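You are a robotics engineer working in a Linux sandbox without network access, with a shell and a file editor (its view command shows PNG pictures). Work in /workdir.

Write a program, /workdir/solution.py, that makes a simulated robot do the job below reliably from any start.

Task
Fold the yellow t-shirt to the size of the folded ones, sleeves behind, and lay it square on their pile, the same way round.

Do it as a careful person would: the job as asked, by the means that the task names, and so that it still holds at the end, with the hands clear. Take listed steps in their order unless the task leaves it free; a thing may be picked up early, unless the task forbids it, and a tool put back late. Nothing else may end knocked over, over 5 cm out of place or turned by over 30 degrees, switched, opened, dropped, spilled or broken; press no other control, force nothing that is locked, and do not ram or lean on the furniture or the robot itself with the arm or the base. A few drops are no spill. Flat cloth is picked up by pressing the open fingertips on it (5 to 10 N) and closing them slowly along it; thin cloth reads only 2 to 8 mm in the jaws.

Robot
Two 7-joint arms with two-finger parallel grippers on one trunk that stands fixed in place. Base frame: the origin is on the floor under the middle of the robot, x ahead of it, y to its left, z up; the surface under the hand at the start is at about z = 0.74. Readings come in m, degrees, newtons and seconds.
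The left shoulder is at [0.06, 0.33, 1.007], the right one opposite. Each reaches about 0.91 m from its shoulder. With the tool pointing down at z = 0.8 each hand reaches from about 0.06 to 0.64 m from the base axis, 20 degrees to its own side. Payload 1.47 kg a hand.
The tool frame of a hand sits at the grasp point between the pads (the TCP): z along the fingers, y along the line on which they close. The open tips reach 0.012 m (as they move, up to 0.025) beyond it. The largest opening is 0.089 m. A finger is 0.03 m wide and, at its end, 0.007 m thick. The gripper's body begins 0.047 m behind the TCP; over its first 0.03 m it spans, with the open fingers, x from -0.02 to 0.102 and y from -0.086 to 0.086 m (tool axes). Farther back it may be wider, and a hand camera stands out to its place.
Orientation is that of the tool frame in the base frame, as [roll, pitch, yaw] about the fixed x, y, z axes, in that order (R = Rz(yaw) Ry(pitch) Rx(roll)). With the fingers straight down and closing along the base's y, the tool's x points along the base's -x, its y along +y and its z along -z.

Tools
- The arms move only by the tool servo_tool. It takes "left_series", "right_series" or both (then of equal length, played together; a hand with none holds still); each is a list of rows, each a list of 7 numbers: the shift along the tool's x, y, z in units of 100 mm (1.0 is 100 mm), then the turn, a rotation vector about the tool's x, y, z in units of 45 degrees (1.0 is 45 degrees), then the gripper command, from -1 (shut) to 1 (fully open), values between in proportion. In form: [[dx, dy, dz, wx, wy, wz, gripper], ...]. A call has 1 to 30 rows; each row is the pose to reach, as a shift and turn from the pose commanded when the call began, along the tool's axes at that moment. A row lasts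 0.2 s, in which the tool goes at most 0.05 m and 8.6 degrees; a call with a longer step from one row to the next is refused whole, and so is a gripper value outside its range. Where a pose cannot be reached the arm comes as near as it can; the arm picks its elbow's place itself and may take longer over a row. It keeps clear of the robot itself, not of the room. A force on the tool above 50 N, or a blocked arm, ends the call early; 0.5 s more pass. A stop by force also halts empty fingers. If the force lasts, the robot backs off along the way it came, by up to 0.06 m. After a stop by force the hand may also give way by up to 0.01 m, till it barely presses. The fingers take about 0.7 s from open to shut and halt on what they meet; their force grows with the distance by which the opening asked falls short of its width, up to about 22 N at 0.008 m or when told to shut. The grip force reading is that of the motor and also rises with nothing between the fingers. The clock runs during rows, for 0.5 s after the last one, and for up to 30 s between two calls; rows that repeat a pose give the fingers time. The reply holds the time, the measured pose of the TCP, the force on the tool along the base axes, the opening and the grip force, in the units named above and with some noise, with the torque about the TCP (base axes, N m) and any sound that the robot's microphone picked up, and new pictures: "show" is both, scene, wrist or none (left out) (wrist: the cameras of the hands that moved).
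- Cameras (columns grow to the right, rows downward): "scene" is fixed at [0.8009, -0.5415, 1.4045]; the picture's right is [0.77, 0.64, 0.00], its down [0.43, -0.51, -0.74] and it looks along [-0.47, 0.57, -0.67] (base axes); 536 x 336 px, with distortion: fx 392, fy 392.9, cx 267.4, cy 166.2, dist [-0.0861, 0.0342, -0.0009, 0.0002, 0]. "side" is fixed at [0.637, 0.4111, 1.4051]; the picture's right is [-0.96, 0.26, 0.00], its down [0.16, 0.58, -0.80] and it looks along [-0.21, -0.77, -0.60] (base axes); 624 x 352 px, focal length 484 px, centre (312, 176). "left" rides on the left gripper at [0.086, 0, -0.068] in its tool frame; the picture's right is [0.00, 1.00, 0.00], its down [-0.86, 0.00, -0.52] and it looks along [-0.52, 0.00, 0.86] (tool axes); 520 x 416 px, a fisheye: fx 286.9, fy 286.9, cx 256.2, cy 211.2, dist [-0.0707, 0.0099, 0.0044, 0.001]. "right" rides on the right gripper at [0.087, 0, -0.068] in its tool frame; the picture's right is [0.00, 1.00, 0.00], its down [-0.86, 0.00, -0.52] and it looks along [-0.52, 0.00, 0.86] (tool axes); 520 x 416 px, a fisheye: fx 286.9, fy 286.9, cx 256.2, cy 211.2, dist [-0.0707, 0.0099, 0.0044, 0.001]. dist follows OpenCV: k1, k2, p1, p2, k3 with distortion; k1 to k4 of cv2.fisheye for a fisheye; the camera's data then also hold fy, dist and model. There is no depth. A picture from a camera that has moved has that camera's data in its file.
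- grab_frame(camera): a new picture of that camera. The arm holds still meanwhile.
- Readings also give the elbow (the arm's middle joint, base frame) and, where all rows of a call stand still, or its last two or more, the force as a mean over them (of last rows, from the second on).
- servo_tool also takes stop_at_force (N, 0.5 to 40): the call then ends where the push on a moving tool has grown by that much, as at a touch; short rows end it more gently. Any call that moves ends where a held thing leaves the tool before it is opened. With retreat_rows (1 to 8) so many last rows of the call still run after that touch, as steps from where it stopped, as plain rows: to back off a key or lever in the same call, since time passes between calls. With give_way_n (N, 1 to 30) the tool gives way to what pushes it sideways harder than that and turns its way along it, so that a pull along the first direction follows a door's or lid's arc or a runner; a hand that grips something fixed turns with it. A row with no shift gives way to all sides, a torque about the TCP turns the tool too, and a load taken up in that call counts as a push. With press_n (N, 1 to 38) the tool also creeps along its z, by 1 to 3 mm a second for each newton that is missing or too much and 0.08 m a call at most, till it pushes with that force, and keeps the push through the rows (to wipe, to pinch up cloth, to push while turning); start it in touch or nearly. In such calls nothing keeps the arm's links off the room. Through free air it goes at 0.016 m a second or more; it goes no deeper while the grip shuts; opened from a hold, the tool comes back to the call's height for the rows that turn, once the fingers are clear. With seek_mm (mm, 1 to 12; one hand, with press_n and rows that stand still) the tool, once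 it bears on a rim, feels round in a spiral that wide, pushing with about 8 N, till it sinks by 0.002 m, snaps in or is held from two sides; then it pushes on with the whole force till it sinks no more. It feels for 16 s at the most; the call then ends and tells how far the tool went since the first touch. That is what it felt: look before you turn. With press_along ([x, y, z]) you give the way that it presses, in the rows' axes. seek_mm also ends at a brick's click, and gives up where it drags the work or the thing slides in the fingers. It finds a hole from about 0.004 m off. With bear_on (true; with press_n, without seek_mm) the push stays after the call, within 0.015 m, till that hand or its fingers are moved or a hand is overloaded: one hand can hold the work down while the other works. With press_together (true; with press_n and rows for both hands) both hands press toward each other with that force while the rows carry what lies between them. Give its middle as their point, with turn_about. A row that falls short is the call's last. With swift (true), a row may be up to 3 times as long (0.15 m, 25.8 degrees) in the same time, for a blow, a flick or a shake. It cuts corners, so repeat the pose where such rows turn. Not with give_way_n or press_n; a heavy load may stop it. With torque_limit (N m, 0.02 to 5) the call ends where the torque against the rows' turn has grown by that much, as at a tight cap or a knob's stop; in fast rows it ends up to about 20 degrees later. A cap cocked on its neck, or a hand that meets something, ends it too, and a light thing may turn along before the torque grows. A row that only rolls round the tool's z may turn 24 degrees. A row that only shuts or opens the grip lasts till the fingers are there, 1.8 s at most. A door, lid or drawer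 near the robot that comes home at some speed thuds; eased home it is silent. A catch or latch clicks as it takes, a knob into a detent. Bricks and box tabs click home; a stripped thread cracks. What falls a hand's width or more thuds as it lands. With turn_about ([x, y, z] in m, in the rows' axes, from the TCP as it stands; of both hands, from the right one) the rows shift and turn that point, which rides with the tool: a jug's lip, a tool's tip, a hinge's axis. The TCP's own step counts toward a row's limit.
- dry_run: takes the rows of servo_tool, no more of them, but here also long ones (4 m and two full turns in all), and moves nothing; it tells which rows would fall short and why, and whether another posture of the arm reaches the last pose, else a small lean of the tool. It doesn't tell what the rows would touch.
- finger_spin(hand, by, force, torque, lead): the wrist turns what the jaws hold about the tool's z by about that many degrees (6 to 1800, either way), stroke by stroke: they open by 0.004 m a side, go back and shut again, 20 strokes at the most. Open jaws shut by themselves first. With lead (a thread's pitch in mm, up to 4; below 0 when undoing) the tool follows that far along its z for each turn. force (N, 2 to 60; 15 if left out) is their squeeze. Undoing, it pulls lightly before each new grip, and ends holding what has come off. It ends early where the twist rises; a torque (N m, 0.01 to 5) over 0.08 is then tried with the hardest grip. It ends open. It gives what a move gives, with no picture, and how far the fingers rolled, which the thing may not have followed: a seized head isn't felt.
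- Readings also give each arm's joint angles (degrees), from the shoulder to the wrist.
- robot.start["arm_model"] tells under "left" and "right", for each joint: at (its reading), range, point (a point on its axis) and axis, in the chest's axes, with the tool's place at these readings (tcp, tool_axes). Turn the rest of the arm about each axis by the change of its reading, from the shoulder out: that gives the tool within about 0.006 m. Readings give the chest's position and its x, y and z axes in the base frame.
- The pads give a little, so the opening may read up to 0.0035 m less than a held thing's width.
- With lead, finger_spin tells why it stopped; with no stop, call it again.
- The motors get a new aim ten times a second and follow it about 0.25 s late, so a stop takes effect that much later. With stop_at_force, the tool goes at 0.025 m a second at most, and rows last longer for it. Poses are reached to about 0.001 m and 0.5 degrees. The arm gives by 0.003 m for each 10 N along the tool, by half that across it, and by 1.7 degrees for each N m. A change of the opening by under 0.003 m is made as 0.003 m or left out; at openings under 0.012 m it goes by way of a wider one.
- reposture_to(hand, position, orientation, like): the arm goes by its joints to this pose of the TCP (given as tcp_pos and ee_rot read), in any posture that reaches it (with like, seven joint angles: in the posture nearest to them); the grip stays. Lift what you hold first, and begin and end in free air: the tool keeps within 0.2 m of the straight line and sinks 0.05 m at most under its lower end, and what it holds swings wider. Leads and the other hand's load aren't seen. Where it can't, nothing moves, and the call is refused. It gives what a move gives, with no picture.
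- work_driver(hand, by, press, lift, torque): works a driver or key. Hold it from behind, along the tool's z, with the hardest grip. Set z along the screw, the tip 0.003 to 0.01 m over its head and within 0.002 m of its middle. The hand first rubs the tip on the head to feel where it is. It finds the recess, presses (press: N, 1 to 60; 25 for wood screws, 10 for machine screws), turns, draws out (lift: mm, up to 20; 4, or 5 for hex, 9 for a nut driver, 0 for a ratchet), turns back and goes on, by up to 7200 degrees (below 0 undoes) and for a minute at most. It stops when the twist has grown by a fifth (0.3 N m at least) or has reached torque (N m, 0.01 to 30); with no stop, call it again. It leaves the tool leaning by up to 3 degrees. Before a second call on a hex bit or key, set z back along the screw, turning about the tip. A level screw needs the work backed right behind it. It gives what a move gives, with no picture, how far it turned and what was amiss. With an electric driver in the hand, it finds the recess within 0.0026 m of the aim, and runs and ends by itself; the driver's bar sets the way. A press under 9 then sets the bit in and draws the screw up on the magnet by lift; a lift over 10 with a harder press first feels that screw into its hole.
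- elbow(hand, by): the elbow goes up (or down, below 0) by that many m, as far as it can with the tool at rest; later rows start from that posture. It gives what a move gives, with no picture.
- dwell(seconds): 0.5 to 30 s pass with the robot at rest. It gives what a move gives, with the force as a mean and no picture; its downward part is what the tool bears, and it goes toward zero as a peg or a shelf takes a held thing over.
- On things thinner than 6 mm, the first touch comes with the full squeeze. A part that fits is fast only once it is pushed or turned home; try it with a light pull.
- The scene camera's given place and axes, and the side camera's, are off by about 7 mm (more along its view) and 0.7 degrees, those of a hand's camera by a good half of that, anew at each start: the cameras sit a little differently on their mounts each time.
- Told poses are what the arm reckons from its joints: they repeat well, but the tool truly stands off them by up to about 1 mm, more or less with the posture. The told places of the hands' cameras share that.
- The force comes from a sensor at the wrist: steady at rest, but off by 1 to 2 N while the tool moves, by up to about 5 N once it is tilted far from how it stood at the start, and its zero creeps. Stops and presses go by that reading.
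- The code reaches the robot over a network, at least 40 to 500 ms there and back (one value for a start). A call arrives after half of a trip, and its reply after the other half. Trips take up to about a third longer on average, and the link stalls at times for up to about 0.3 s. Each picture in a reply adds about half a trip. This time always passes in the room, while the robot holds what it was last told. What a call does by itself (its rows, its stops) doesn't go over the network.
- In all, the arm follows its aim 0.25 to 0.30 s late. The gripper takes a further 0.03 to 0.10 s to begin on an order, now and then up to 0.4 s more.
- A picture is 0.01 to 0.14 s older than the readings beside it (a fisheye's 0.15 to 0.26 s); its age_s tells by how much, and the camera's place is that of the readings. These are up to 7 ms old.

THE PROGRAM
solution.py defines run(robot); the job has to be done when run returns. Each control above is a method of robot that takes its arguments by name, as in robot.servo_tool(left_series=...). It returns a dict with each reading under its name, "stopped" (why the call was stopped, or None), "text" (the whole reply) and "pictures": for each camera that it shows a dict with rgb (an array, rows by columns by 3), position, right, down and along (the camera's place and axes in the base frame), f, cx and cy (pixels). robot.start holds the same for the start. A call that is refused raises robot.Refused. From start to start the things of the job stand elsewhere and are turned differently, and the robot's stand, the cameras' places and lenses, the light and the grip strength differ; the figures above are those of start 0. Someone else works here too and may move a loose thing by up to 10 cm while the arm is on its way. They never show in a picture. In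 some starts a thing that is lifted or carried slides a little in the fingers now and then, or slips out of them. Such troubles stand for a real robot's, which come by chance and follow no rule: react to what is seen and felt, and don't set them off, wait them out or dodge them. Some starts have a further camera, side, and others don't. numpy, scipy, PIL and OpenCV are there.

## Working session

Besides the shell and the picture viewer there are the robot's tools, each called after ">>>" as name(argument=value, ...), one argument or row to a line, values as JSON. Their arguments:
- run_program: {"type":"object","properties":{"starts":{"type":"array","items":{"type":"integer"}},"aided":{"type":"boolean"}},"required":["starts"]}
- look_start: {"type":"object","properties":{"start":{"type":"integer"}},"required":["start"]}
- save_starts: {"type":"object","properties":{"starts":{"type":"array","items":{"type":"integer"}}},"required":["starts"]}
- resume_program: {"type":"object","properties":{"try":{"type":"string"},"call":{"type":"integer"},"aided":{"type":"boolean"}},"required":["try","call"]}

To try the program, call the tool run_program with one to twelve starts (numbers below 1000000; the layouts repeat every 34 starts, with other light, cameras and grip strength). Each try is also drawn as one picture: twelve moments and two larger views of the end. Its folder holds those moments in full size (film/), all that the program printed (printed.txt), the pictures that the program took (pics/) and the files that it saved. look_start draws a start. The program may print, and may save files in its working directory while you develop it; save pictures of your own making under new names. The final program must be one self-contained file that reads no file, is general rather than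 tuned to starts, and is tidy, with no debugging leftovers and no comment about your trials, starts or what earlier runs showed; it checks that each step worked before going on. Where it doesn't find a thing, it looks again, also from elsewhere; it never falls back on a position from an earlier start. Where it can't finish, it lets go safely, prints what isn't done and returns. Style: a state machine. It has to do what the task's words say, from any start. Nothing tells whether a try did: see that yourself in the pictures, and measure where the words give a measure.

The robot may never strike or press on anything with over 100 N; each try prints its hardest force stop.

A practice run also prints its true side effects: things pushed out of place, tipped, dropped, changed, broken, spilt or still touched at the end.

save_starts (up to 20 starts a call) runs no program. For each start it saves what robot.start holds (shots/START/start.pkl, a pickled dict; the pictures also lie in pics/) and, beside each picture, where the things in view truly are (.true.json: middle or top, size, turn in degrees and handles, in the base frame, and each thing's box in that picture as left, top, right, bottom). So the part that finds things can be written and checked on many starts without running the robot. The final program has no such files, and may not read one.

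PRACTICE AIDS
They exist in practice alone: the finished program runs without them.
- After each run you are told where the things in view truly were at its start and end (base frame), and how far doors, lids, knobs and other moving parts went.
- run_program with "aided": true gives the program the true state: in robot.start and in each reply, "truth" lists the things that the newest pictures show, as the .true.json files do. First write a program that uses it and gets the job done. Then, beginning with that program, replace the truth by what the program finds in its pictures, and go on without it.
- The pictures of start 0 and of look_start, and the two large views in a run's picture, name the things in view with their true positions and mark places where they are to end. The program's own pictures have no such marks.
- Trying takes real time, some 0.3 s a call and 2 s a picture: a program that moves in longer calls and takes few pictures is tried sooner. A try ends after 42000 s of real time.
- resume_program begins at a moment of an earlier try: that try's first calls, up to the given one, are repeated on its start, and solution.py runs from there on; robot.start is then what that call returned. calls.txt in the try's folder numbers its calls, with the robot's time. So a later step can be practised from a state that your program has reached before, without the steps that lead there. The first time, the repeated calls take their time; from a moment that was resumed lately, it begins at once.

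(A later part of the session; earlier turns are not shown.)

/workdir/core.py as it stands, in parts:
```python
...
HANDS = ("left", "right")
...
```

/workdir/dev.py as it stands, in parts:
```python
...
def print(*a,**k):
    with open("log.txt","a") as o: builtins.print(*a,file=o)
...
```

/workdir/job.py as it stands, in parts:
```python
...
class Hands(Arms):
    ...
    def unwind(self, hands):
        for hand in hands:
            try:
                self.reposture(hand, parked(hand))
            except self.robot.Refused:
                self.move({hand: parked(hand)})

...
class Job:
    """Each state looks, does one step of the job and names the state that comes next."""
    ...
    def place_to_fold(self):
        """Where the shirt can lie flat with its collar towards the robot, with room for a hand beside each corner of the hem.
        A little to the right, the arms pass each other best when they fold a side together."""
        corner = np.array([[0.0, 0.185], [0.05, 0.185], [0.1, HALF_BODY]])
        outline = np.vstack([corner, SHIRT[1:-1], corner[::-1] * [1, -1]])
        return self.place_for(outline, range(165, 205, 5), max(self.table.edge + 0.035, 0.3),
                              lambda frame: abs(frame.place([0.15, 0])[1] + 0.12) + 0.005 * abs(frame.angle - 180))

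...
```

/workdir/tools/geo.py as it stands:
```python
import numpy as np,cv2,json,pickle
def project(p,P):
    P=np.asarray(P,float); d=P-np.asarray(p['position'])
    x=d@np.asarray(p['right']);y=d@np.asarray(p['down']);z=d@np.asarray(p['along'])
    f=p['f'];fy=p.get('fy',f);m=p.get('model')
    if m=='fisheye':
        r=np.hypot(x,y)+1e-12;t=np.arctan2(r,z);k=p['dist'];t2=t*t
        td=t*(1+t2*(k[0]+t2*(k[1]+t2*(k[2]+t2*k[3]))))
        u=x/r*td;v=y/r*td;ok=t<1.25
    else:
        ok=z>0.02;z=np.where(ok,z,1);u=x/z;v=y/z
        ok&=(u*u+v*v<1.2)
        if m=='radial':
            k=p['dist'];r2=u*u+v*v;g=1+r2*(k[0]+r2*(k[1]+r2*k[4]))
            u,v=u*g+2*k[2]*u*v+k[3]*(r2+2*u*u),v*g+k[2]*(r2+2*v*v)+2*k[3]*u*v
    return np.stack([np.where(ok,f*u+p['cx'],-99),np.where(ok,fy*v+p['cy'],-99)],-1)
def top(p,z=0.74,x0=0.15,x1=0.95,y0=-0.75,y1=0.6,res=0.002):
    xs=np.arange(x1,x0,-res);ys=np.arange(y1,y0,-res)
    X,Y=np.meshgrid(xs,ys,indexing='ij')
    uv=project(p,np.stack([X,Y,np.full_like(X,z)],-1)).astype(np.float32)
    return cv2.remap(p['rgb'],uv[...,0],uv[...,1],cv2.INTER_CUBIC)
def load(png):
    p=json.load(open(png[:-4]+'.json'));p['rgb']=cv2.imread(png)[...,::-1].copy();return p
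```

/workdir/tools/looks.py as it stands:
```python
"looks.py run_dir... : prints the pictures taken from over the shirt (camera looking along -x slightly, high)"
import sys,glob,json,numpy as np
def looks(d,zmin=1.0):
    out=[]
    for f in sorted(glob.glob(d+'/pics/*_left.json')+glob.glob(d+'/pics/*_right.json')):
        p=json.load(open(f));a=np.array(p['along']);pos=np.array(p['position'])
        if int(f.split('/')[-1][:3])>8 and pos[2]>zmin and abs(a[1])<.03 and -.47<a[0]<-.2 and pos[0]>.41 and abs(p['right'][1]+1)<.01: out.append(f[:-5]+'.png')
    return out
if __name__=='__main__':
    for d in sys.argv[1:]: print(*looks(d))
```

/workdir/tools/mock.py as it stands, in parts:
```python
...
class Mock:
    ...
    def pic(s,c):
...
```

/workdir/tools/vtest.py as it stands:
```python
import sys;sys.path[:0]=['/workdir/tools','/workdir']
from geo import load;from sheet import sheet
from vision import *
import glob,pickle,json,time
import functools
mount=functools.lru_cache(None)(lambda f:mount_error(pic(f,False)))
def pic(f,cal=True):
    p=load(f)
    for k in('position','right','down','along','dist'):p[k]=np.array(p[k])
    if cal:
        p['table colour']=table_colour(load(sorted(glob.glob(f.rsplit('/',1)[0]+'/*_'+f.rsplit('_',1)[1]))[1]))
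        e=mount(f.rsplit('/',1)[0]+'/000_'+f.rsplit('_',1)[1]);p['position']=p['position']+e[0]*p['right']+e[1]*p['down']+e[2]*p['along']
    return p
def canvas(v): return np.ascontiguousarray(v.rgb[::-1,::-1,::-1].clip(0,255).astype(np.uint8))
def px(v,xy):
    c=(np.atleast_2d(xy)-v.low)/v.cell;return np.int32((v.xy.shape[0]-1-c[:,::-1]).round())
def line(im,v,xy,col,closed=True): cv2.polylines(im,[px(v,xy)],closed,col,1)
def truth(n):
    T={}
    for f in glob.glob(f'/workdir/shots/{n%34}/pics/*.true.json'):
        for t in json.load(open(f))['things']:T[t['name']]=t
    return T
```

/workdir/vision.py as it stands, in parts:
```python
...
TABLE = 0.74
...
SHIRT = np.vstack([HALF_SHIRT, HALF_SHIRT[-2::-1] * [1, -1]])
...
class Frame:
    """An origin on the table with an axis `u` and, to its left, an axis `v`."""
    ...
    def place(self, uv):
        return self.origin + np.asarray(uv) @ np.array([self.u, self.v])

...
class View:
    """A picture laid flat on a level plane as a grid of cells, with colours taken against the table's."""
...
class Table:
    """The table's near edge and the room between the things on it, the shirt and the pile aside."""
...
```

View /workdir/v/f033.png

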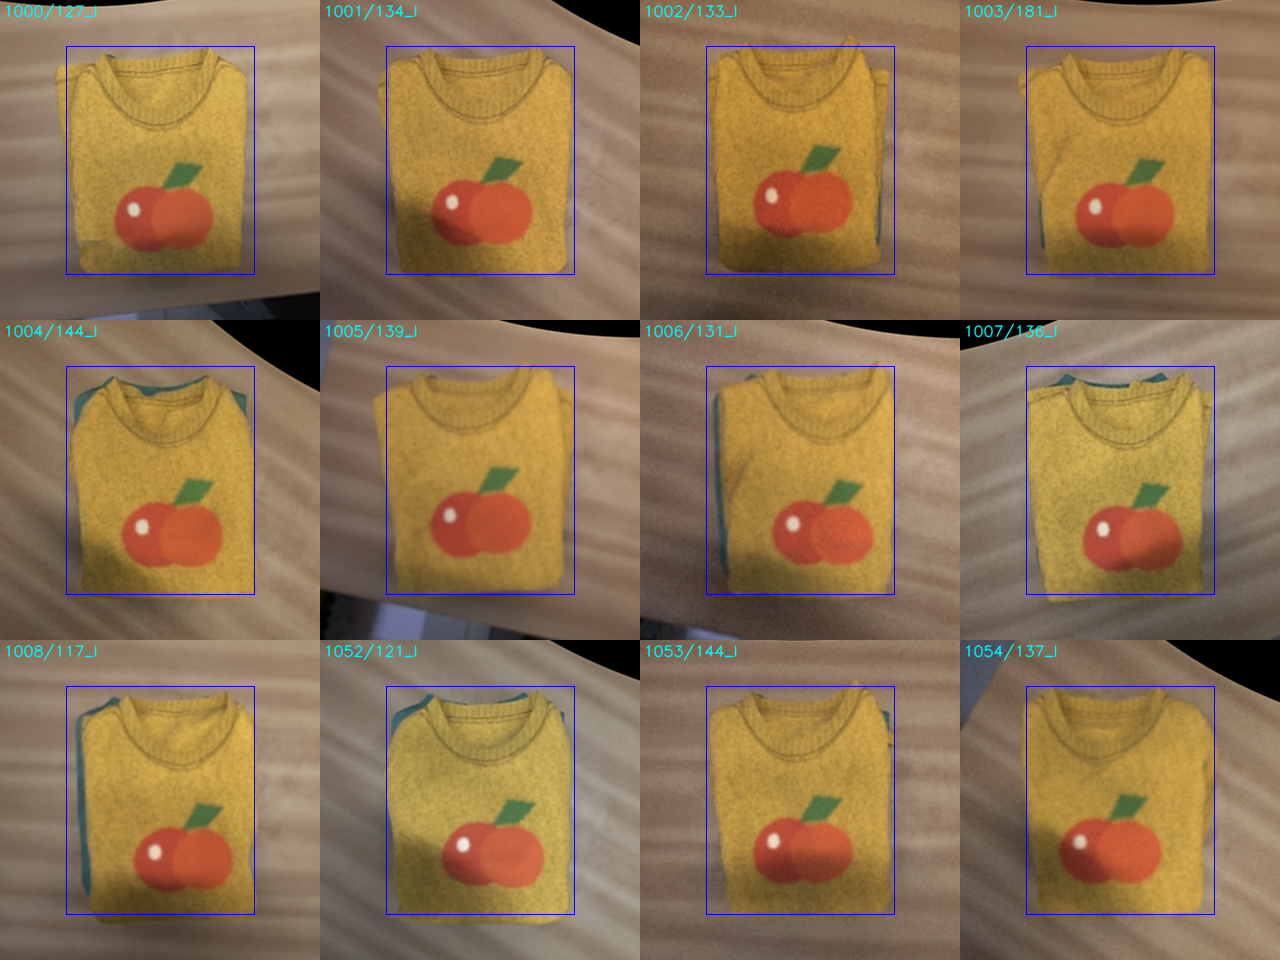

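```bash
cd /workdir && ls runs/033_start1004 runs/033_start1004/film; cat runs/033_start1004/printed.txt; cut -c1-220 runs/033_start1004/calls.txt | sed -n 1,75p
```

```text
runs/033_start1004:
calls.txt
film
film.png
pics
printed.txt
solution.py

runs/033_start1004/film:
00_0s.png
01_21s.png
02_45s.png
03_56s.png
04_81s.png
05_103s.png
06_123s.png
07_150s.png
08_179s.png
09_203s.png
10_245s.png
11_277s.png
lay_by_hem: stopped in row 18 (right hand): the force on the tool passed its limit at 50 N (the readings are from after the stop); the commanded pose is now the measured one
The shirt lies folded on the pile, 0.223 by 0.188 m.
1 4.8 s reposture_to
2 8.4 s reposture_to
3 10.2 s servo_tool
4 12.1 s servo_tool
5 14.5 s servo_tool
6 16.3 s servo_tool
7 18.4 s servo_tool
8 21.2 s reposture_to
9 21.6 s dry_run
10 24.7 s servo_tool
11 29.2 s servo_tool
12 30.4 s servo_tool
13 38.4 s servo_tool
14 42.0 s servo_tool
15 44.7 s servo_tool
16 49.3 s servo_tool
17 51.1 s servo_tool
18 53.4 s servo_tool
19 56.5 s reposture_to
20 56.9 s dry_run
21 59.9 s servo_tool
22 64.4 s servo_tool
23 65.6 s servo_tool
24 66.6 s servo_tool
25 69.3 s servo_tool
26 74.5 s servo_tool
27 76.5 s servo_tool
28 81.3 s servo_tool
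29 83.9 s servo_tool
30 86.6 s servo_tool
31 87.3 s dry_run
32 89.4 s servo_tool
33 93.9 s servo_tool
34 95.1 s servo_tool
35 96.0 s servo_tool
36 98.2 s servo_tool
37 102.5 s servo_tool
38 104.5 s servo_tool
39 109.0 s servo_tool
40 110.9 s servo_tool
41 113.5 s reposture_to
42 116.6 s reposture_to
43 118.6 s servo_tool
44 121.4 s reposture_to
45 123.4 s servo_tool
46 126.2 s reposture_to
47 129.0 s servo_tool
48 131.0 s reposture_to
49 132.0 s dry_run
50 132.2 s dry_run
51 132.5 s dry_run
52 132.7 s dry_run
53 136.4 s servo_tool
54 140.9 s servo_tool
55 142.3 s servo_tool
56 144.4 s servo_tool
57 147.0 s servo_tool
58 149.6 s servo_tool
59 151.4 s servo_tool
60 155.6 s reposture_to
61 158.3 s servo_tool
62 161.0 s servo_tool
63 163.0 s reposture_to
64 164.1 s dry_run
65 164.3 s dry_run
66 164.6 s dry_run
67 164.8 s dry_run
68 167.7 s servo_tool
69 172.2 s servo_tool
70 173.6 s servo_tool
71 175.8 s servo_tool
72 178.7 s servo_tool
73 180.6 s servo_tool
74 183.2 s servo_tool
75 188.1 s reposture_to
```

```bash
cd /workdir && cat tools/stages.py; cat tools/replay.py; ls runs/033_start1004/pics | grep png | tr '\n' ' '
```

```text
"stages.py out cols RUN start [from to]: every overhead look at the shirt, laid flat"
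import sys;sys.path[:0]=['/workdir/tools']
from vtest import *
from looks import looks
out,cols,run,n=sys.argv[1],int(sys.argv[2]),sys.argv[3],sys.argv[4];lo,hi=map(int,sys.argv[5:7] or(0,9999));ims=[];lab=[]
for f in looks(f'/workdir/runs/{run}_start{n}'):
    k=int(f.split('/')[-1][:3])
    if not lo<=k<=hi: continue
    p=pic(f);c=View(p,.744,p['position'][:2]-[.03,0]).shirt()
    if not c or c.cut_off or np.linalg.norm(c.centre-p['position'][:2])>.16: continue
    v=View(p,.744,c.centre,.27,.0018);im=canvas(v);im=np.uint8(np.clip(im*(185/np.percentile(im[...,2],85)),0,255))
    ims.append(im);lab.append(f'{k} {c.centre.round(2)}')
sheet(ims,cols,out,1.0,lab)
"replay helpers: a Job that is set up from a run's pictures and only plans"
import sys,re,os;sys.path[:0]=['/workdir/tools','/workdir']
from vtest import *
import dev,builtins;dev.print=builtins.print
import job,mock
from looks import looks
class Planned(Exception):pass
def setup(run,n):
    d=f'/workdir/runs/{run}_start{n}';m=mock.Mock(n);J=job.Job(m);J.hands.unwind(HANDS)
    fs=[f for f in sorted(glob.glob(d+'/pics/*_left.png')+glob.glob(d+'/pics/*_right.png')) if not f.split('/')[-1].startswith('000')][:4]
    l=next(l for l in open(d+'/log.txt') if l.startswith('pile'));x,y,a,L,W,h=map(float,re.findall(r'-?\d+\.?\d*',l))
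    J.pile,J.pile_size,J.pile_height=Frame((x,y),a),np.array([L,W]),h
    J.table=Table([pic(f) for f in fs],J.pile,J.pile_size);J.dir=d
    def stop(p): raise Planned(p)
    J.take_up=stop
    return J
def see(J,k,z=TABLE+.004):
    p=pic(glob.glob(f'{J.dir}/pics/{k}*.png')[0]);J.cloth=View(p,z,p['position'][:2]-[.03,0]).shirt();J.shirt_at=J.cloth.centre
    J.find_shirt=lambda *a:J.cloth
    return J.cloth
000_left.png 000_right.png 000_scene.png 000_side.png 004_left.png 004_right.png 005_left.png 005_right.png 006_left.png 006_right.png 008_left.png 009_left.png 013_left.png 013_right.png 025_left.png 025_right.png 029_left.png 029_right.png 041_left.png 041_right.png 044_left.png 044_right.png 059_right.png 061_right.png 064_right.png 071_left.png 071_right.png 083_right.png 089_left.png 089_right.png 101_right.png 102_right.png 106_left.png 106_right.png 117_left.png 119_left.png 120_left.png 120_right.png 123_left.png 123_right.png 134_left.png 138_left.png 144_left.png 
```

View /workdir/runs/033_start1004/film.png

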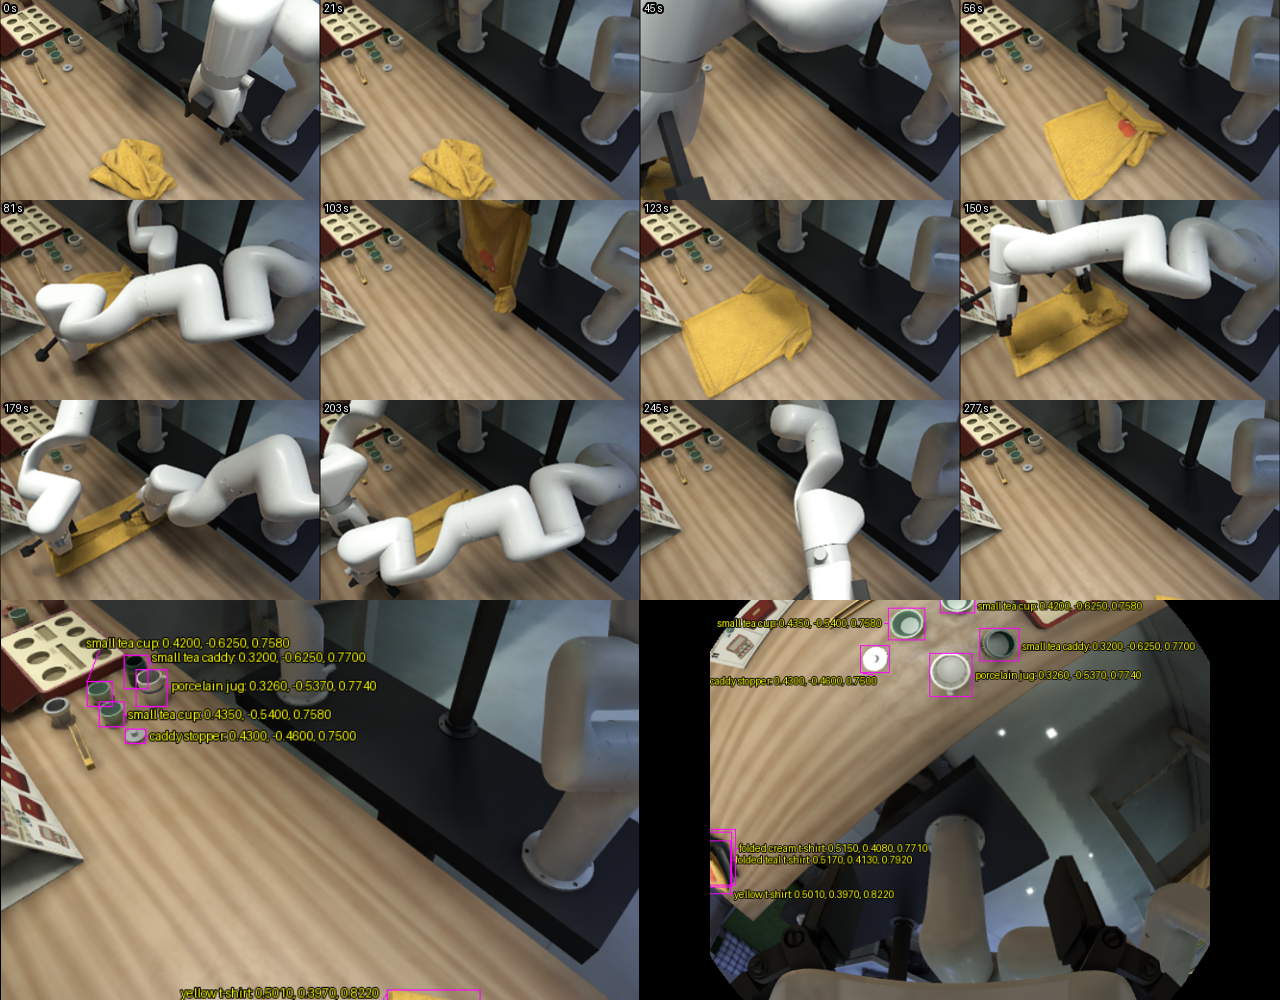

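```bash
cd /workdir && python3 tools/stages.py v/s1004.png 5 033 1004; for k in 044_left 044_right 059_right 061_right 064_right; do python3 -c "
import json;p=json.load(open('runs/033_start1004/pics/$k.json'));print('$k',{k:p[k] for k in ('position','right','down','along')})"; done
```

```text
044_left {'position': [0.4046, 0.0067, 0.9334], 'right': [-0.1333, -0.9886, 0.0703], 'down': [-0.8408, 0.1503, 0.5199], 'along': [-0.5246, 0.0102, -0.8513]}
044_right {'position': [0.6964, -0.0367, 0.9339], 'right': [-0.1309, -0.9889, 0.0706], 'down': [-0.8438, 0.1485, 0.5157], 'along': [-0.5205, 0.008, -0.8538]}
059_right {'position': [0.4754, -0.0891, 1.2451], 'right': [0.0008, -1.0, 0.0008], 'down': [-0.9458, -0.0005, 0.3249], 'along': [-0.3249, -0.0011, -0.9458]}
061_right {'position': [0.4777, -0.0926, 1.3039], 'right': [-0.0024, -1.0, -0.0014], 'down': [-0.946, 0.0018, 0.324], 'along': [-0.324, 0.0021, -0.946]}
064_right {'position': [0.4794, -0.0932, 1.2439], 'right': [-0.0016, -1.0, -0.0006], 'down': [-0.9455, 0.0013, 0.3255], 'along': [-0.3255, 0.0011, -0.9455]}
```

```bash
cd /workdir && cat > /tmp/rp1004.py <<'E'
import sys,re,os;sys.path[:0]=['/workdir/tools','/workdir']
from replay import *
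def setup2(run,n):
    d=f'/workdir/runs/{run}_start{n}';m=mock.Mock(n);J=job.Job(m);J.hands.unwind(HANDS)
    fs=[f for f in sorted(glob.glob(d+'/pics/*_left.png')+glob.glob(d+'/pics/*_right.png')) if not f.split('/')[-1].startswith('000')][:4]
    t=truth(n)['folded teal t-shirt']
    J.pile,J.pile_size,J.pile_height=Frame(t['centre'][:2],t['yaw']+90),np.array([.229,.189]),.802
    J.table=Table([pic(f) for f in fs],J.pile,J.pile_size);J.dir=d
    return J
if __name__=='__main__':
    J=setup2('033',1004);print('edge',J.table.edge)
    for k in ('041_left','041_right'):
        print(k,pic(f'{J.dir}/pics/{k}.png')['position'])
    f=[f for f in looks(J.dir)];print([x.split('/')[-1] for x in f])
    p=J.place_to_fold();print(p.origin,p.angle)
E
python3 /tmp/rp1004.py; cat tools/looks.py; sed -n 1,60p tools/mock.py
```

```text
edge 0.21599999999999997
041_left [0.3388265 0.554845  1.1985996]
041_right [ 0.4375086  -0.23370675  1.24830485]
['009_left.png', '025_left.png', '041_right.png', '059_right.png', '061_right.png', '064_right.png', '083_right.png', '101_right.png', '102_right.png', '117_left.png', '119_left.png', '134_left.png', '144_left.png']
[ 0.70714546 -0.13      ] 170.0
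"looks.py run_dir... : prints the pictures taken from over the shirt (camera looking along -x slightly, high)"
import sys,glob,json,numpy as np
def looks(d,zmin=1.0):
    out=[]
    for f in sorted(glob.glob(d+'/pics/*_left.json')+glob.glob(d+'/pics/*_right.json')):
        p=json.load(open(f));a=np.array(p['along']);pos=np.array(p['position'])
        if int(f.split('/')[-1][:3])>8 and pos[2]>zmin and abs(a[1])<.03 and -.47<a[0]<-.2 and pos[0]>.41 and abs(p['right'][1]+1)<.01: out.append(f[:-5]+'.png')
    return out
if __name__=='__main__':
    for d in sys.argv[1:]: print(*looks(d))
"kinematic mock with a scripted, drawn cloth: checks row limits, reach, wrist range and the code paths"
import sys,os,pickle,json,numpy as np,runpy,cv2
sys.path.insert(0,'/workdir')
from scipy.spatial.transform import Rotation as Rot
import core,vision
import vision
from vision import Frame,SHIRT,along_outline,project,HANDS
SH=pickle.load(open('/workdir/tools/shapes.pkl','rb'))
TABLES=pickle.load(open('/workdir/tools/tables.pkl','rb'));EDGE={n:t.edge for n,t in TABLES.items()}
rect=lambda a,b,c,d:np.array([[a,c],[b,c],[b,d],[a,d]])
circ=lambda c,r:np.array(c)+r*np.array([core.direction(a) for a in range(0,360,20)])
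YEL,RED,TEAL,WOOD,DARK=(200,160,45),(205,70,50),(70,120,115),(165,135,108),(150,118,30)
class Refused(Exception):pass
class Mock:
    Refused=Refused
    def __init__(s,n):
        s.start=pickle.load(open(f'/workdir/shots/{n%34}/start.pkl','rb'));T={}
        for c in s.start['pictures']:
            for t in json.load(open(f'/workdir/shots/{n%34}/pics/000_{c}.true.json'))['things']:T[t['name']]=t
        s.T=T;s.t=0;s.edge=EDGE[n%34];s.k=0
        for h in HANDS: s.start['pictures'][h]['rgb']=np.full((416,520,3),128,np.uint8)
        s.p={h:np.array(s.start[h+'_tcp_pos']) for h in HANDS};s.R={h:Rot.from_euler('xyz',s.start[h+'_ee_rot'],degrees=True).as_matrix() for h in HANDS}
        s.w={h:0.0888 for h in HANDS};s.yaw={h:0. for h in HANDS}
        sh=T['yellow t-shirt'];c=np.array(sh['centre'][:2]);s.fr=Frame(c,core.heading(np.array(sh['neck'][:2])-c));s.stage='heap';s.shape=SH['heap']
        t=T['folded teal t-shirt'];s.pile=Frame(t['centre'][:2],t['yaw']+90);s.stop=T.get('caddy stopper',{'centre':[0,-.7]})['centre'][1]
        s.grab={};s.top=None;s.rolled=int(os.environ.get('MOCK_ROLLED',n%2))
    def tip(s,h): return s.p[h]+s.R[h][:,2]*core.tip_length(s.w[h])
    def released(s,hs):
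        tips=[s.tip(h)[:2] for h in hs]
        if len(hs)==2 and s.top is not None:
            mid=(tips[0]+tips[1])/2;f=Frame(mid,core.heading(tips[0]-tips[1])-90)
            if f.u@(s.top-mid)<0: f=Frame(mid,f.angle+180)
            if s.stage=='heap': s.fr,s.stage,s.shape=f,'s1',SH['s1']
            elif np.linalg.norm(tips[0]-tips[1])>.38: s.fr,s.stage,s.shape=Frame(f.place([.35,0]),f.angle+180),'turned',np.array([[0,.156],[.25,.156],[.27,.19],[.35,.235],[.36,0],[.35,-.235],[.27,-.19],[.25,-.156],[0,-.156]])
            elif f.u[0]>-.7: s.fr,s.stage,s.shape=Frame(f.place([-.04,0]),f.angle),'turned',np.array([[0,.156],[.2,.15],[.25,.18],[.31,.1],[.31,-.1],[.25,-.18],[.2,-.15],[0,-.156]])
            else: s.fr,s.stage,s.shape=Frame(f.place([-.04,0]),f.angle),'flat',along_outline(SHIRT*np.where(np.abs(SHIRT[:,1:])>.2,[1,.9],1),.005)
        elif s.stage in('flat','side'):
            vs=[s.fr.local(s.grab[h])[1] for h in hs]
            if min(vs)*max(vs)<0: s.stage='packet';s.shape=rect(.21,.432,-.084,.084)
            else: v=vs[0];s.stage='side';lim=.078+(.3*np.abs(s.shape[:,0])+(s.shape[:,0]>.25) if len(hs)==1 and s.fr.local(s.grab[hs[0]])[0]<.15 else 0);s.shape[:,1]=np.sign(v)*np.minimum(s.shape[:,1]*np.sign(v),lim)
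        elif s.top is not None and s.stage!='packet': s.fr=Frame(tips[0],core.heading(s.top-tips[0]));s.stage='heap';s.shape=np.array([[0,0],[.2,.07],[.4,.06],[.5,0],[.35,-.06],[.15,-.05]])
        else: short=float(os.environ.get('MOCK_SHORT',0))*(s.stage!='placed');s.stage='placed';s.fr=s.pile;s.shape=rect(-.11-short/2,.11-short,-.092,.092)
        s.grab={};s.top=None
    def pic(s,c):
        if c not in HANDS: return s.start['pictures'][c]
        R=s.R[c];sn,cs=np.sin(np.radians(31.2)),np.cos(np.radians(31.2))
        p={**s.start['pictures'][c],'position':s.p[c]+R@core.CAMERA_AT,'right':R[:,1],'down':R@[-cs,0,-sn],'along':R@[-sn,0,cs]}
        im=np.full((416,520,3),60,np.uint8);e=s.edge
        def draw(xy,z,col):
            q=along_outline(xy,.004);u,v=project(p,np.c_[q,np.full(len(q),z)]);cv2.fillPoly(im,[np.int32(np.c_[u,v]*16)],col,cv2.LINE_AA,4)
        for y in np.arange(-1,.5,.1): draw(rect(e,e+.7,y,y+.11),.74,WOOD)
        draw(rect(e+.42,e+.6,-1,s.stop+.205),.74,(200,200,210));draw(rect(e+.08,e+.3,-1,s.stop+.02),.74,(90,120,100))
        for z in(.745,.76,.78,.802): draw(s.pile.place(rect(-.108,.108,-.09,.09)),z,TEAL if z>.8 else (60,70,110))
        draw(s.pile.place(circ((-.05,0),.03)),.802,RED)
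        z=.817 if s.stage=='placed' else .745
        draw(s.fr.place(np.array([[-.01,.14],[.04,.2],[.12,.19],[.1,.14],[.2,.1],[.41,.09],[.37,-.13],[.06,-.11],[.04,-.15],[-.01,-.15]]) if s.stage=='s1' and s.rolled else s.shape),z,YEL)
        if s.stage=='s1': draw(s.fr.place(circ((.07,.02),.02)),z,RED);draw(s.fr.place(np.array([[.392,.08],[.389,.08],[.352,-.12],[.355,-.12]]) if s.rolled else Frame(*SH['hem']).place(rect(.016,.019,-.14,.14))),z,DARK)
        if s.stage=='turned': draw(s.fr.place(rect(.016,.019,-.15,.15)),z,DARK)
        if s.stage=='placed': draw(s.fr.place(circ((-.05,0),.03)),z,RED)
        p['rgb']=im;s.k+=1
```

View /workdir/v/s1004.png

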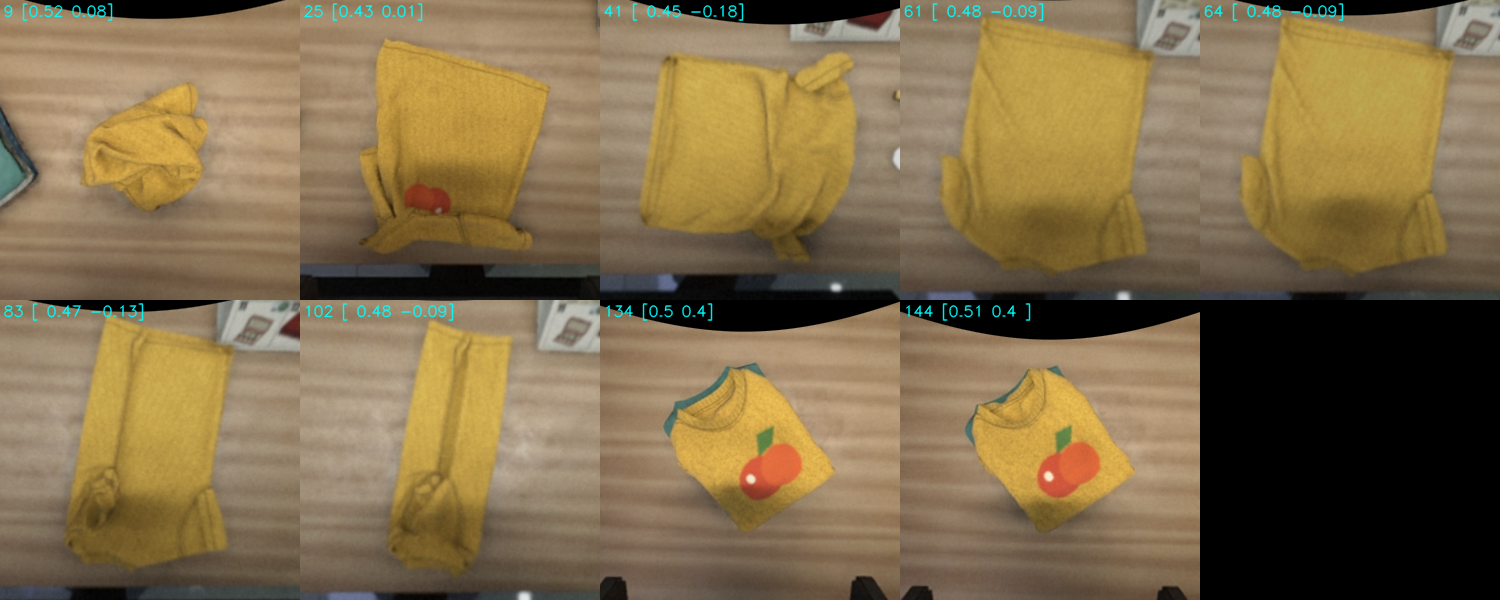

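```bash
cd /workdir && cat > /tmp/rm.py <<'E'
import sys;sys.path[:0]=['/tmp']
from rp1004 import *
run,n=sys.argv[1],int(sys.argv[2])
J=setup2(run,n);d=J.dir
fs=[f for f in sorted(glob.glob(d+'/pics/*_left.png')+glob.glob(d+'/pics/*_right.png')) if not f.split('/')[-1].startswith('000')][:4]
ims=[];lab=[]
p=J.place_to_fold()
def px(v,xy): 
    c=(np.asarray(xy)-v.low)/v.cell;n=v.xy.shape[0];return np.int32(np.c_[n-1-c[:,1],n-1-c[:,0]])
for f in fs+[d+'/pics/'+k for k in sys.argv[3:]]:
    v=View(pic(f),TABLE,(0.6,0.0),0.8,0.004);im=np.uint8(v.rgb[::-1,::-1,::-1]).copy()
    im[~v.seen[::-1,::-1]]//=3
    cs,_=cv2.findContours(np.uint8(J.table.room_map[::-1,::-1]>0),cv2.RETR_LIST,cv2.CHAIN_APPROX_NONE);cv2.drawContours(im,cs,-1,(0,0,255),1)
    cv2.polylines(im,[px(v,p.place(SHIRT))],True,(255,0,0),1)
    ims.append(cv2.resize(im[100:330,60:360],None,fx=2,fy=2));lab.append(f.split('/')[-1])
cv2.imwrite('/workdir/v/rm.png',np.vstack([np.hstack(ims[i:i+2]) for i in range(0,len(ims),2)]))
E
python3 /tmp/rm.py 033 1004 061_right.png 102_right.png
```

```text
(no output)
```

View /workdir/v/rm.png

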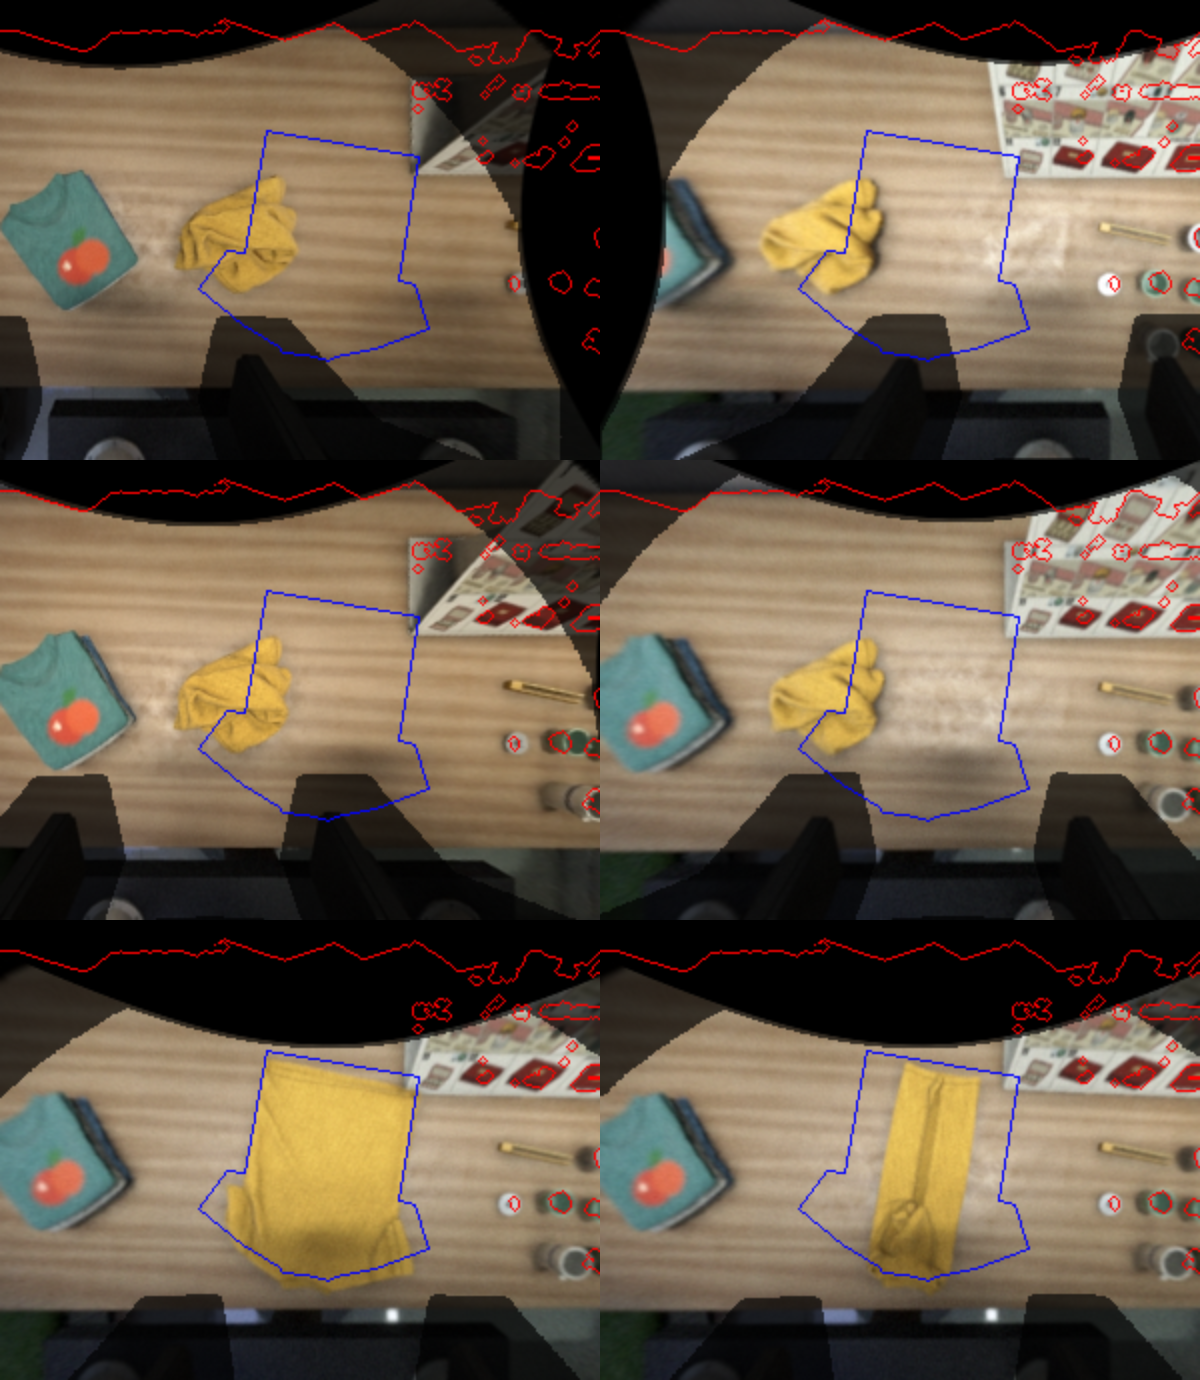

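```bash
cd /workdir; cat tools/vtest.py; ls runs | sed 's/_start.*//' | sort | uniq -c | tr '\n' ' '; for r in 016 017 019 022 023 024 033; do d=$(ls -d runs/${r}_* | head -1); echo $d $(ls $d/pics | grep png | head -14 | tr '\n' ' '); done; python3 -c "
import json
for c in ('scene','left','right'):
    for t in json.load(open('shots/18/pics/000_%s.true.json'%c))['things']: print(c,{k:t[k] for k in t if k in('name','centre','size')})"
```

```text
import sys;sys.path[:0]=['/workdir/tools','/workdir']
from geo import load;from sheet import sheet
from vision import *
import glob,pickle,json,time
import functools
mount=functools.lru_cache(None)(lambda f:mount_error(pic(f,False)))
def pic(f,cal=True):
    p=load(f)
    for k in('position','right','down','along','dist'):p[k]=np.array(p[k])
    if cal:
        p['table colour']=table_colour(load(sorted(glob.glob(f.rsplit('/',1)[0]+'/*_'+f.rsplit('_',1)[1]))[1]))
        e=mount(f.rsplit('/',1)[0]+'/000_'+f.rsplit('_',1)[1]);p['position']=p['position']+e[0]*p['right']+e[1]*p['down']+e[2]*p['along']
    return p
def canvas(v): return np.ascontiguousarray(v.rgb[::-1,::-1,::-1].clip(0,255).astype(np.uint8))
def px(v,xy):
    c=(np.atleast_2d(xy)-v.low)/v.cell;return np.int32((v.xy.shape[0]-1-c[:,::-1]).round())
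def line(im,v,xy,col,closed=True): cv2.polylines(im,[px(v,xy)],closed,col,1)
def truth(n):
    T={}
    for f in glob.glob(f'/workdir/shots/{n%34}/pics/*.true.json'):
        for t in json.load(open(f))['things']:T[t['name']]=t
    return T
      1 003       3 004      12 005      12 006      12 007      12 008      12 009      12 010      12 011       1 012       1 013      12 014      12 015      12 016      11 017      12 018      12 019      12 020      12 021      12 022      12 023      12 024       1 025       1 026       1 027       1 028       1 029       1 030       1 031       1 032      12 033 runs/016_start1 000_left.png 000_right.png 000_scene.png 000_side.png 004_left.png 004_right.png 005_left.png 005_right.png 006_left.png 006_right.png 008_left.png
runs/017_start16 000_left.png 000_right.png 000_scene.png 000_side.png 004_left.png 004_right.png 005_left.png 005_right.png 006_left.png 006_right.png 008_left.png
runs/019_start101 000_left.png 000_right.png 000_scene.png 000_side.png 004_left.png 004_right.png 005_left.png 005_right.png 006_left.png 006_right.png 008_left.png 009_left.png 011_left.png 011_right.png
runs/022_start170 000_left.png 000_right.png 000_scene.png 000_side.png 004_left.png 004_right.png 005_left.png 005_right.png 006_left.png 006_right.png 008_left.png 009_left.png 009_right.png 011_left.png
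runs/023_start204 000_left.png 000_right.png 000_scene.png 000_side.png 004_left.png 004_right.png 006_left.png 006_right.png 007_left.png 007_right.png 008_left.png 010_left.png 010_right.png 012_left.png
runs/024_start1012 000_left.png 000_right.png 000_scene.png 000_side.png 004_left.png 004_right.png 005_left.png 005_right.png 006_left.png 006_right.png 008_left.png 011_right.png 013_left.png 013_right.png
runs/033_start1000 000_left.png 000_right.png 000_scene.png 000_side.png 004_left.png 004_right.png 005_left.png 005_right.png 006_left.png 006_right.png 008_left.png 009_left.png 009_right.png 013_left.png
scene {'name': 'yellow t-shirt', 'centre': [0.526, 0.084, 0.766]}
scene {'name': 'folded teal t-shirt', 'centre': [0.517, 0.413, 0.792], 'size': [0.189, 0.229, 0.021]}
scene {'name': 'folded cream t-shirt', 'centre': [0.515, 0.408, 0.771], 'size': [0.189, 0.229, 0.021]}
scene {'name': 'folded blue t-shirt', 'centre': [0.524, 0.407, 0.75], 'size': [0.189, 0.229, 0.021]}
left {'name': 'yellow t-shirt', 'centre': [0.526, 0.084, 0.766]}
left {'name': 'folded teal t-shirt', 'centre': [0.517, 0.413, 0.792], 'size': [0.189, 0.229, 0.021]}
left {'name': 'folded cream t-shirt', 'centre': [0.515, 0.408, 0.771], 'size': [0.189, 0.229, 0.021]}
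left {'name': 'folded blue t-shirt', 'centre': [0.524, 0.407, 0.75], 'size': [0.189, 0.229, 0.021]}
right {'name': 'yellow t-shirt', 'centre': [0.526, 0.084, 0.766]}
right {'name': 'folded teal t-shirt', 'centre': [0.517, 0.413, 0.792], 'size': [0.189, 0.229, 0.021]}
right {'name': 'folded cream t-shirt', 'centre': [0.515, 0.408, 0.771], 'size': [0.189, 0.229, 0.021]}
right {'name': 'folded blue t-shirt', 'centre': [0.524, 0.407, 0.75], 'size': [0.189, 0.229, 0.021]}
```

```bash
cd /workdir && cat > tools/surveys.py <<'E'
"surveys.py: caches the four survey pictures of every try (one per start number) in /tmp/surveys.pkl"
import sys,os,re;sys.path[:0]=['/workdir/tools']
from vtest import *
def survey_files(d):
    fs=[f for f in sorted(glob.glob(d+'/pics/*_left.png')+glob.glob(d+'/pics/*_right.png')) if not f.split('/')[-1].startswith('000')][:4]
    if len(fs)<4: return None
    P=[json.load(open(f[:-4]+'.json'))['position'] for f in fs]
    return fs if all(abs(p[2]-1.29)<.01 and abs(p[0]-.5)<.01 for p in P) and sorted(round(abs(p[1]),1) for p in P)[2:]==[.3,.3] else None
if __name__=='__main__':
    S={}
    for d in sorted(glob.glob('/workdir/runs/0*_start*')):
        n=int(d.split('start')[-1]);fs=survey_files(d)
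        if fs and n not in S: S[n]=[pic(f) for f in fs]
    pickle.dump(S,open('/tmp/surveys.pkl','wb'));print(len(S),sorted(S))
E
time python3 tools/surveys.py
```

```text
103 [0, 1, 2, 4, 5, 6, 7, 8, 9, 10, 11, 12, 14, 15, 16, 17, 18, 19, 20, 22, 23, 24, 25, 26, 27, 28, 29, 30, 31, 32, 33, 34, 37, 40, 41, 42, 47, 50, 52, 55, 60, 61, 64, 65, 66, 67, 68, 70, 94, 95, 97, 98, 100, 101, 134, 170, 175, 178, 183, 184, 186, 187, 191, 195, 200, 202, 203, 204, 217, 236, 237, 270, 304, 338, 372, 406, 440, 474, 508, 1000, 1001, 1002, 1003, 1004, 1005, 1006, 1007, 1008, 1012, 1013, 1014, 1015, 1016, 1017, 1018, 1019, 1020, 1021, 1022, 1023, 1052, 1053, 1054]
real	1m32.402s
user	1m14.135s
sys	0m19.983s
```

```bash
cd /workdir && cat > /tmp/ev.py <<'E'
import sys,os,re;sys.path[:0]=['/workdir/tools']
from vtest import *
S=pickle.load(open('/tmp/surveys.pkl','rb'))
TB=pickle.load(open('/workdir/tools/tables.pkl','rb'))
STOP={}
for n in range(34):
    t=truth(n).get('caddy stopper')
    if t: STOP[n]=np.array(t['centre'][:2])
STOP.setdefault(18,np.array([.43,-.46]))
def pile(n):
    t=truth(n)['folded teal t-shirt'];return Frame(t['centre'][:2],t['yaw']+90),np.array([.229,.189])
if __name__=='__main__':
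    print({n:STOP.get(n) for n in range(34)})
E
python3 /tmp/ev.py; grep -h -o "caddy stopper middle \[[^]]*\]" -r runs/0*/printed.txt 2>/dev/null | head -3; grep -n "stopper\|STOP" tools/*.py | head
```

```text
{0: None, 1: array([ 0.43, -0.66]), 2: None, 3: array([ 0.43, -0.56]), 4: None, 5: None, 6: None, 7: None, 8: array([ 0.43, -0.71]), 9: None, 10: None, 11: array([ 0.43, -0.56]), 12: array([ 0.53, -0.61]), 13: array([ 0.53, -0.56]), 14: array([ 0.43, -0.56]), 15: None, 16: None, 17: array([ 0.43, -0.46]), 18: array([ 0.43, -0.46]), 19: None, 20: array([ 0.43, -0.66]), 21: None, 22: array([ 0.43, -0.61]), 23: array([ 0.48, -0.51]), 24: array([ 0.58, -0.66]), 25: None, 26: None, 27: array([ 0.58, -0.61]), 28: None, 29: array([ 0.48, -0.66]), 30: None, 31: array([ 0.43, -0.76]), 32: None, 33: array([ 0.53, -0.46])}
tools/mock.py:25:        t=T['folded teal t-shirt'];s.pile=Frame(t['centre'][:2],t['yaw']+90);s.stop=T.get('caddy stopper',{'centre':[0,-.7]})['centre'][1]
```

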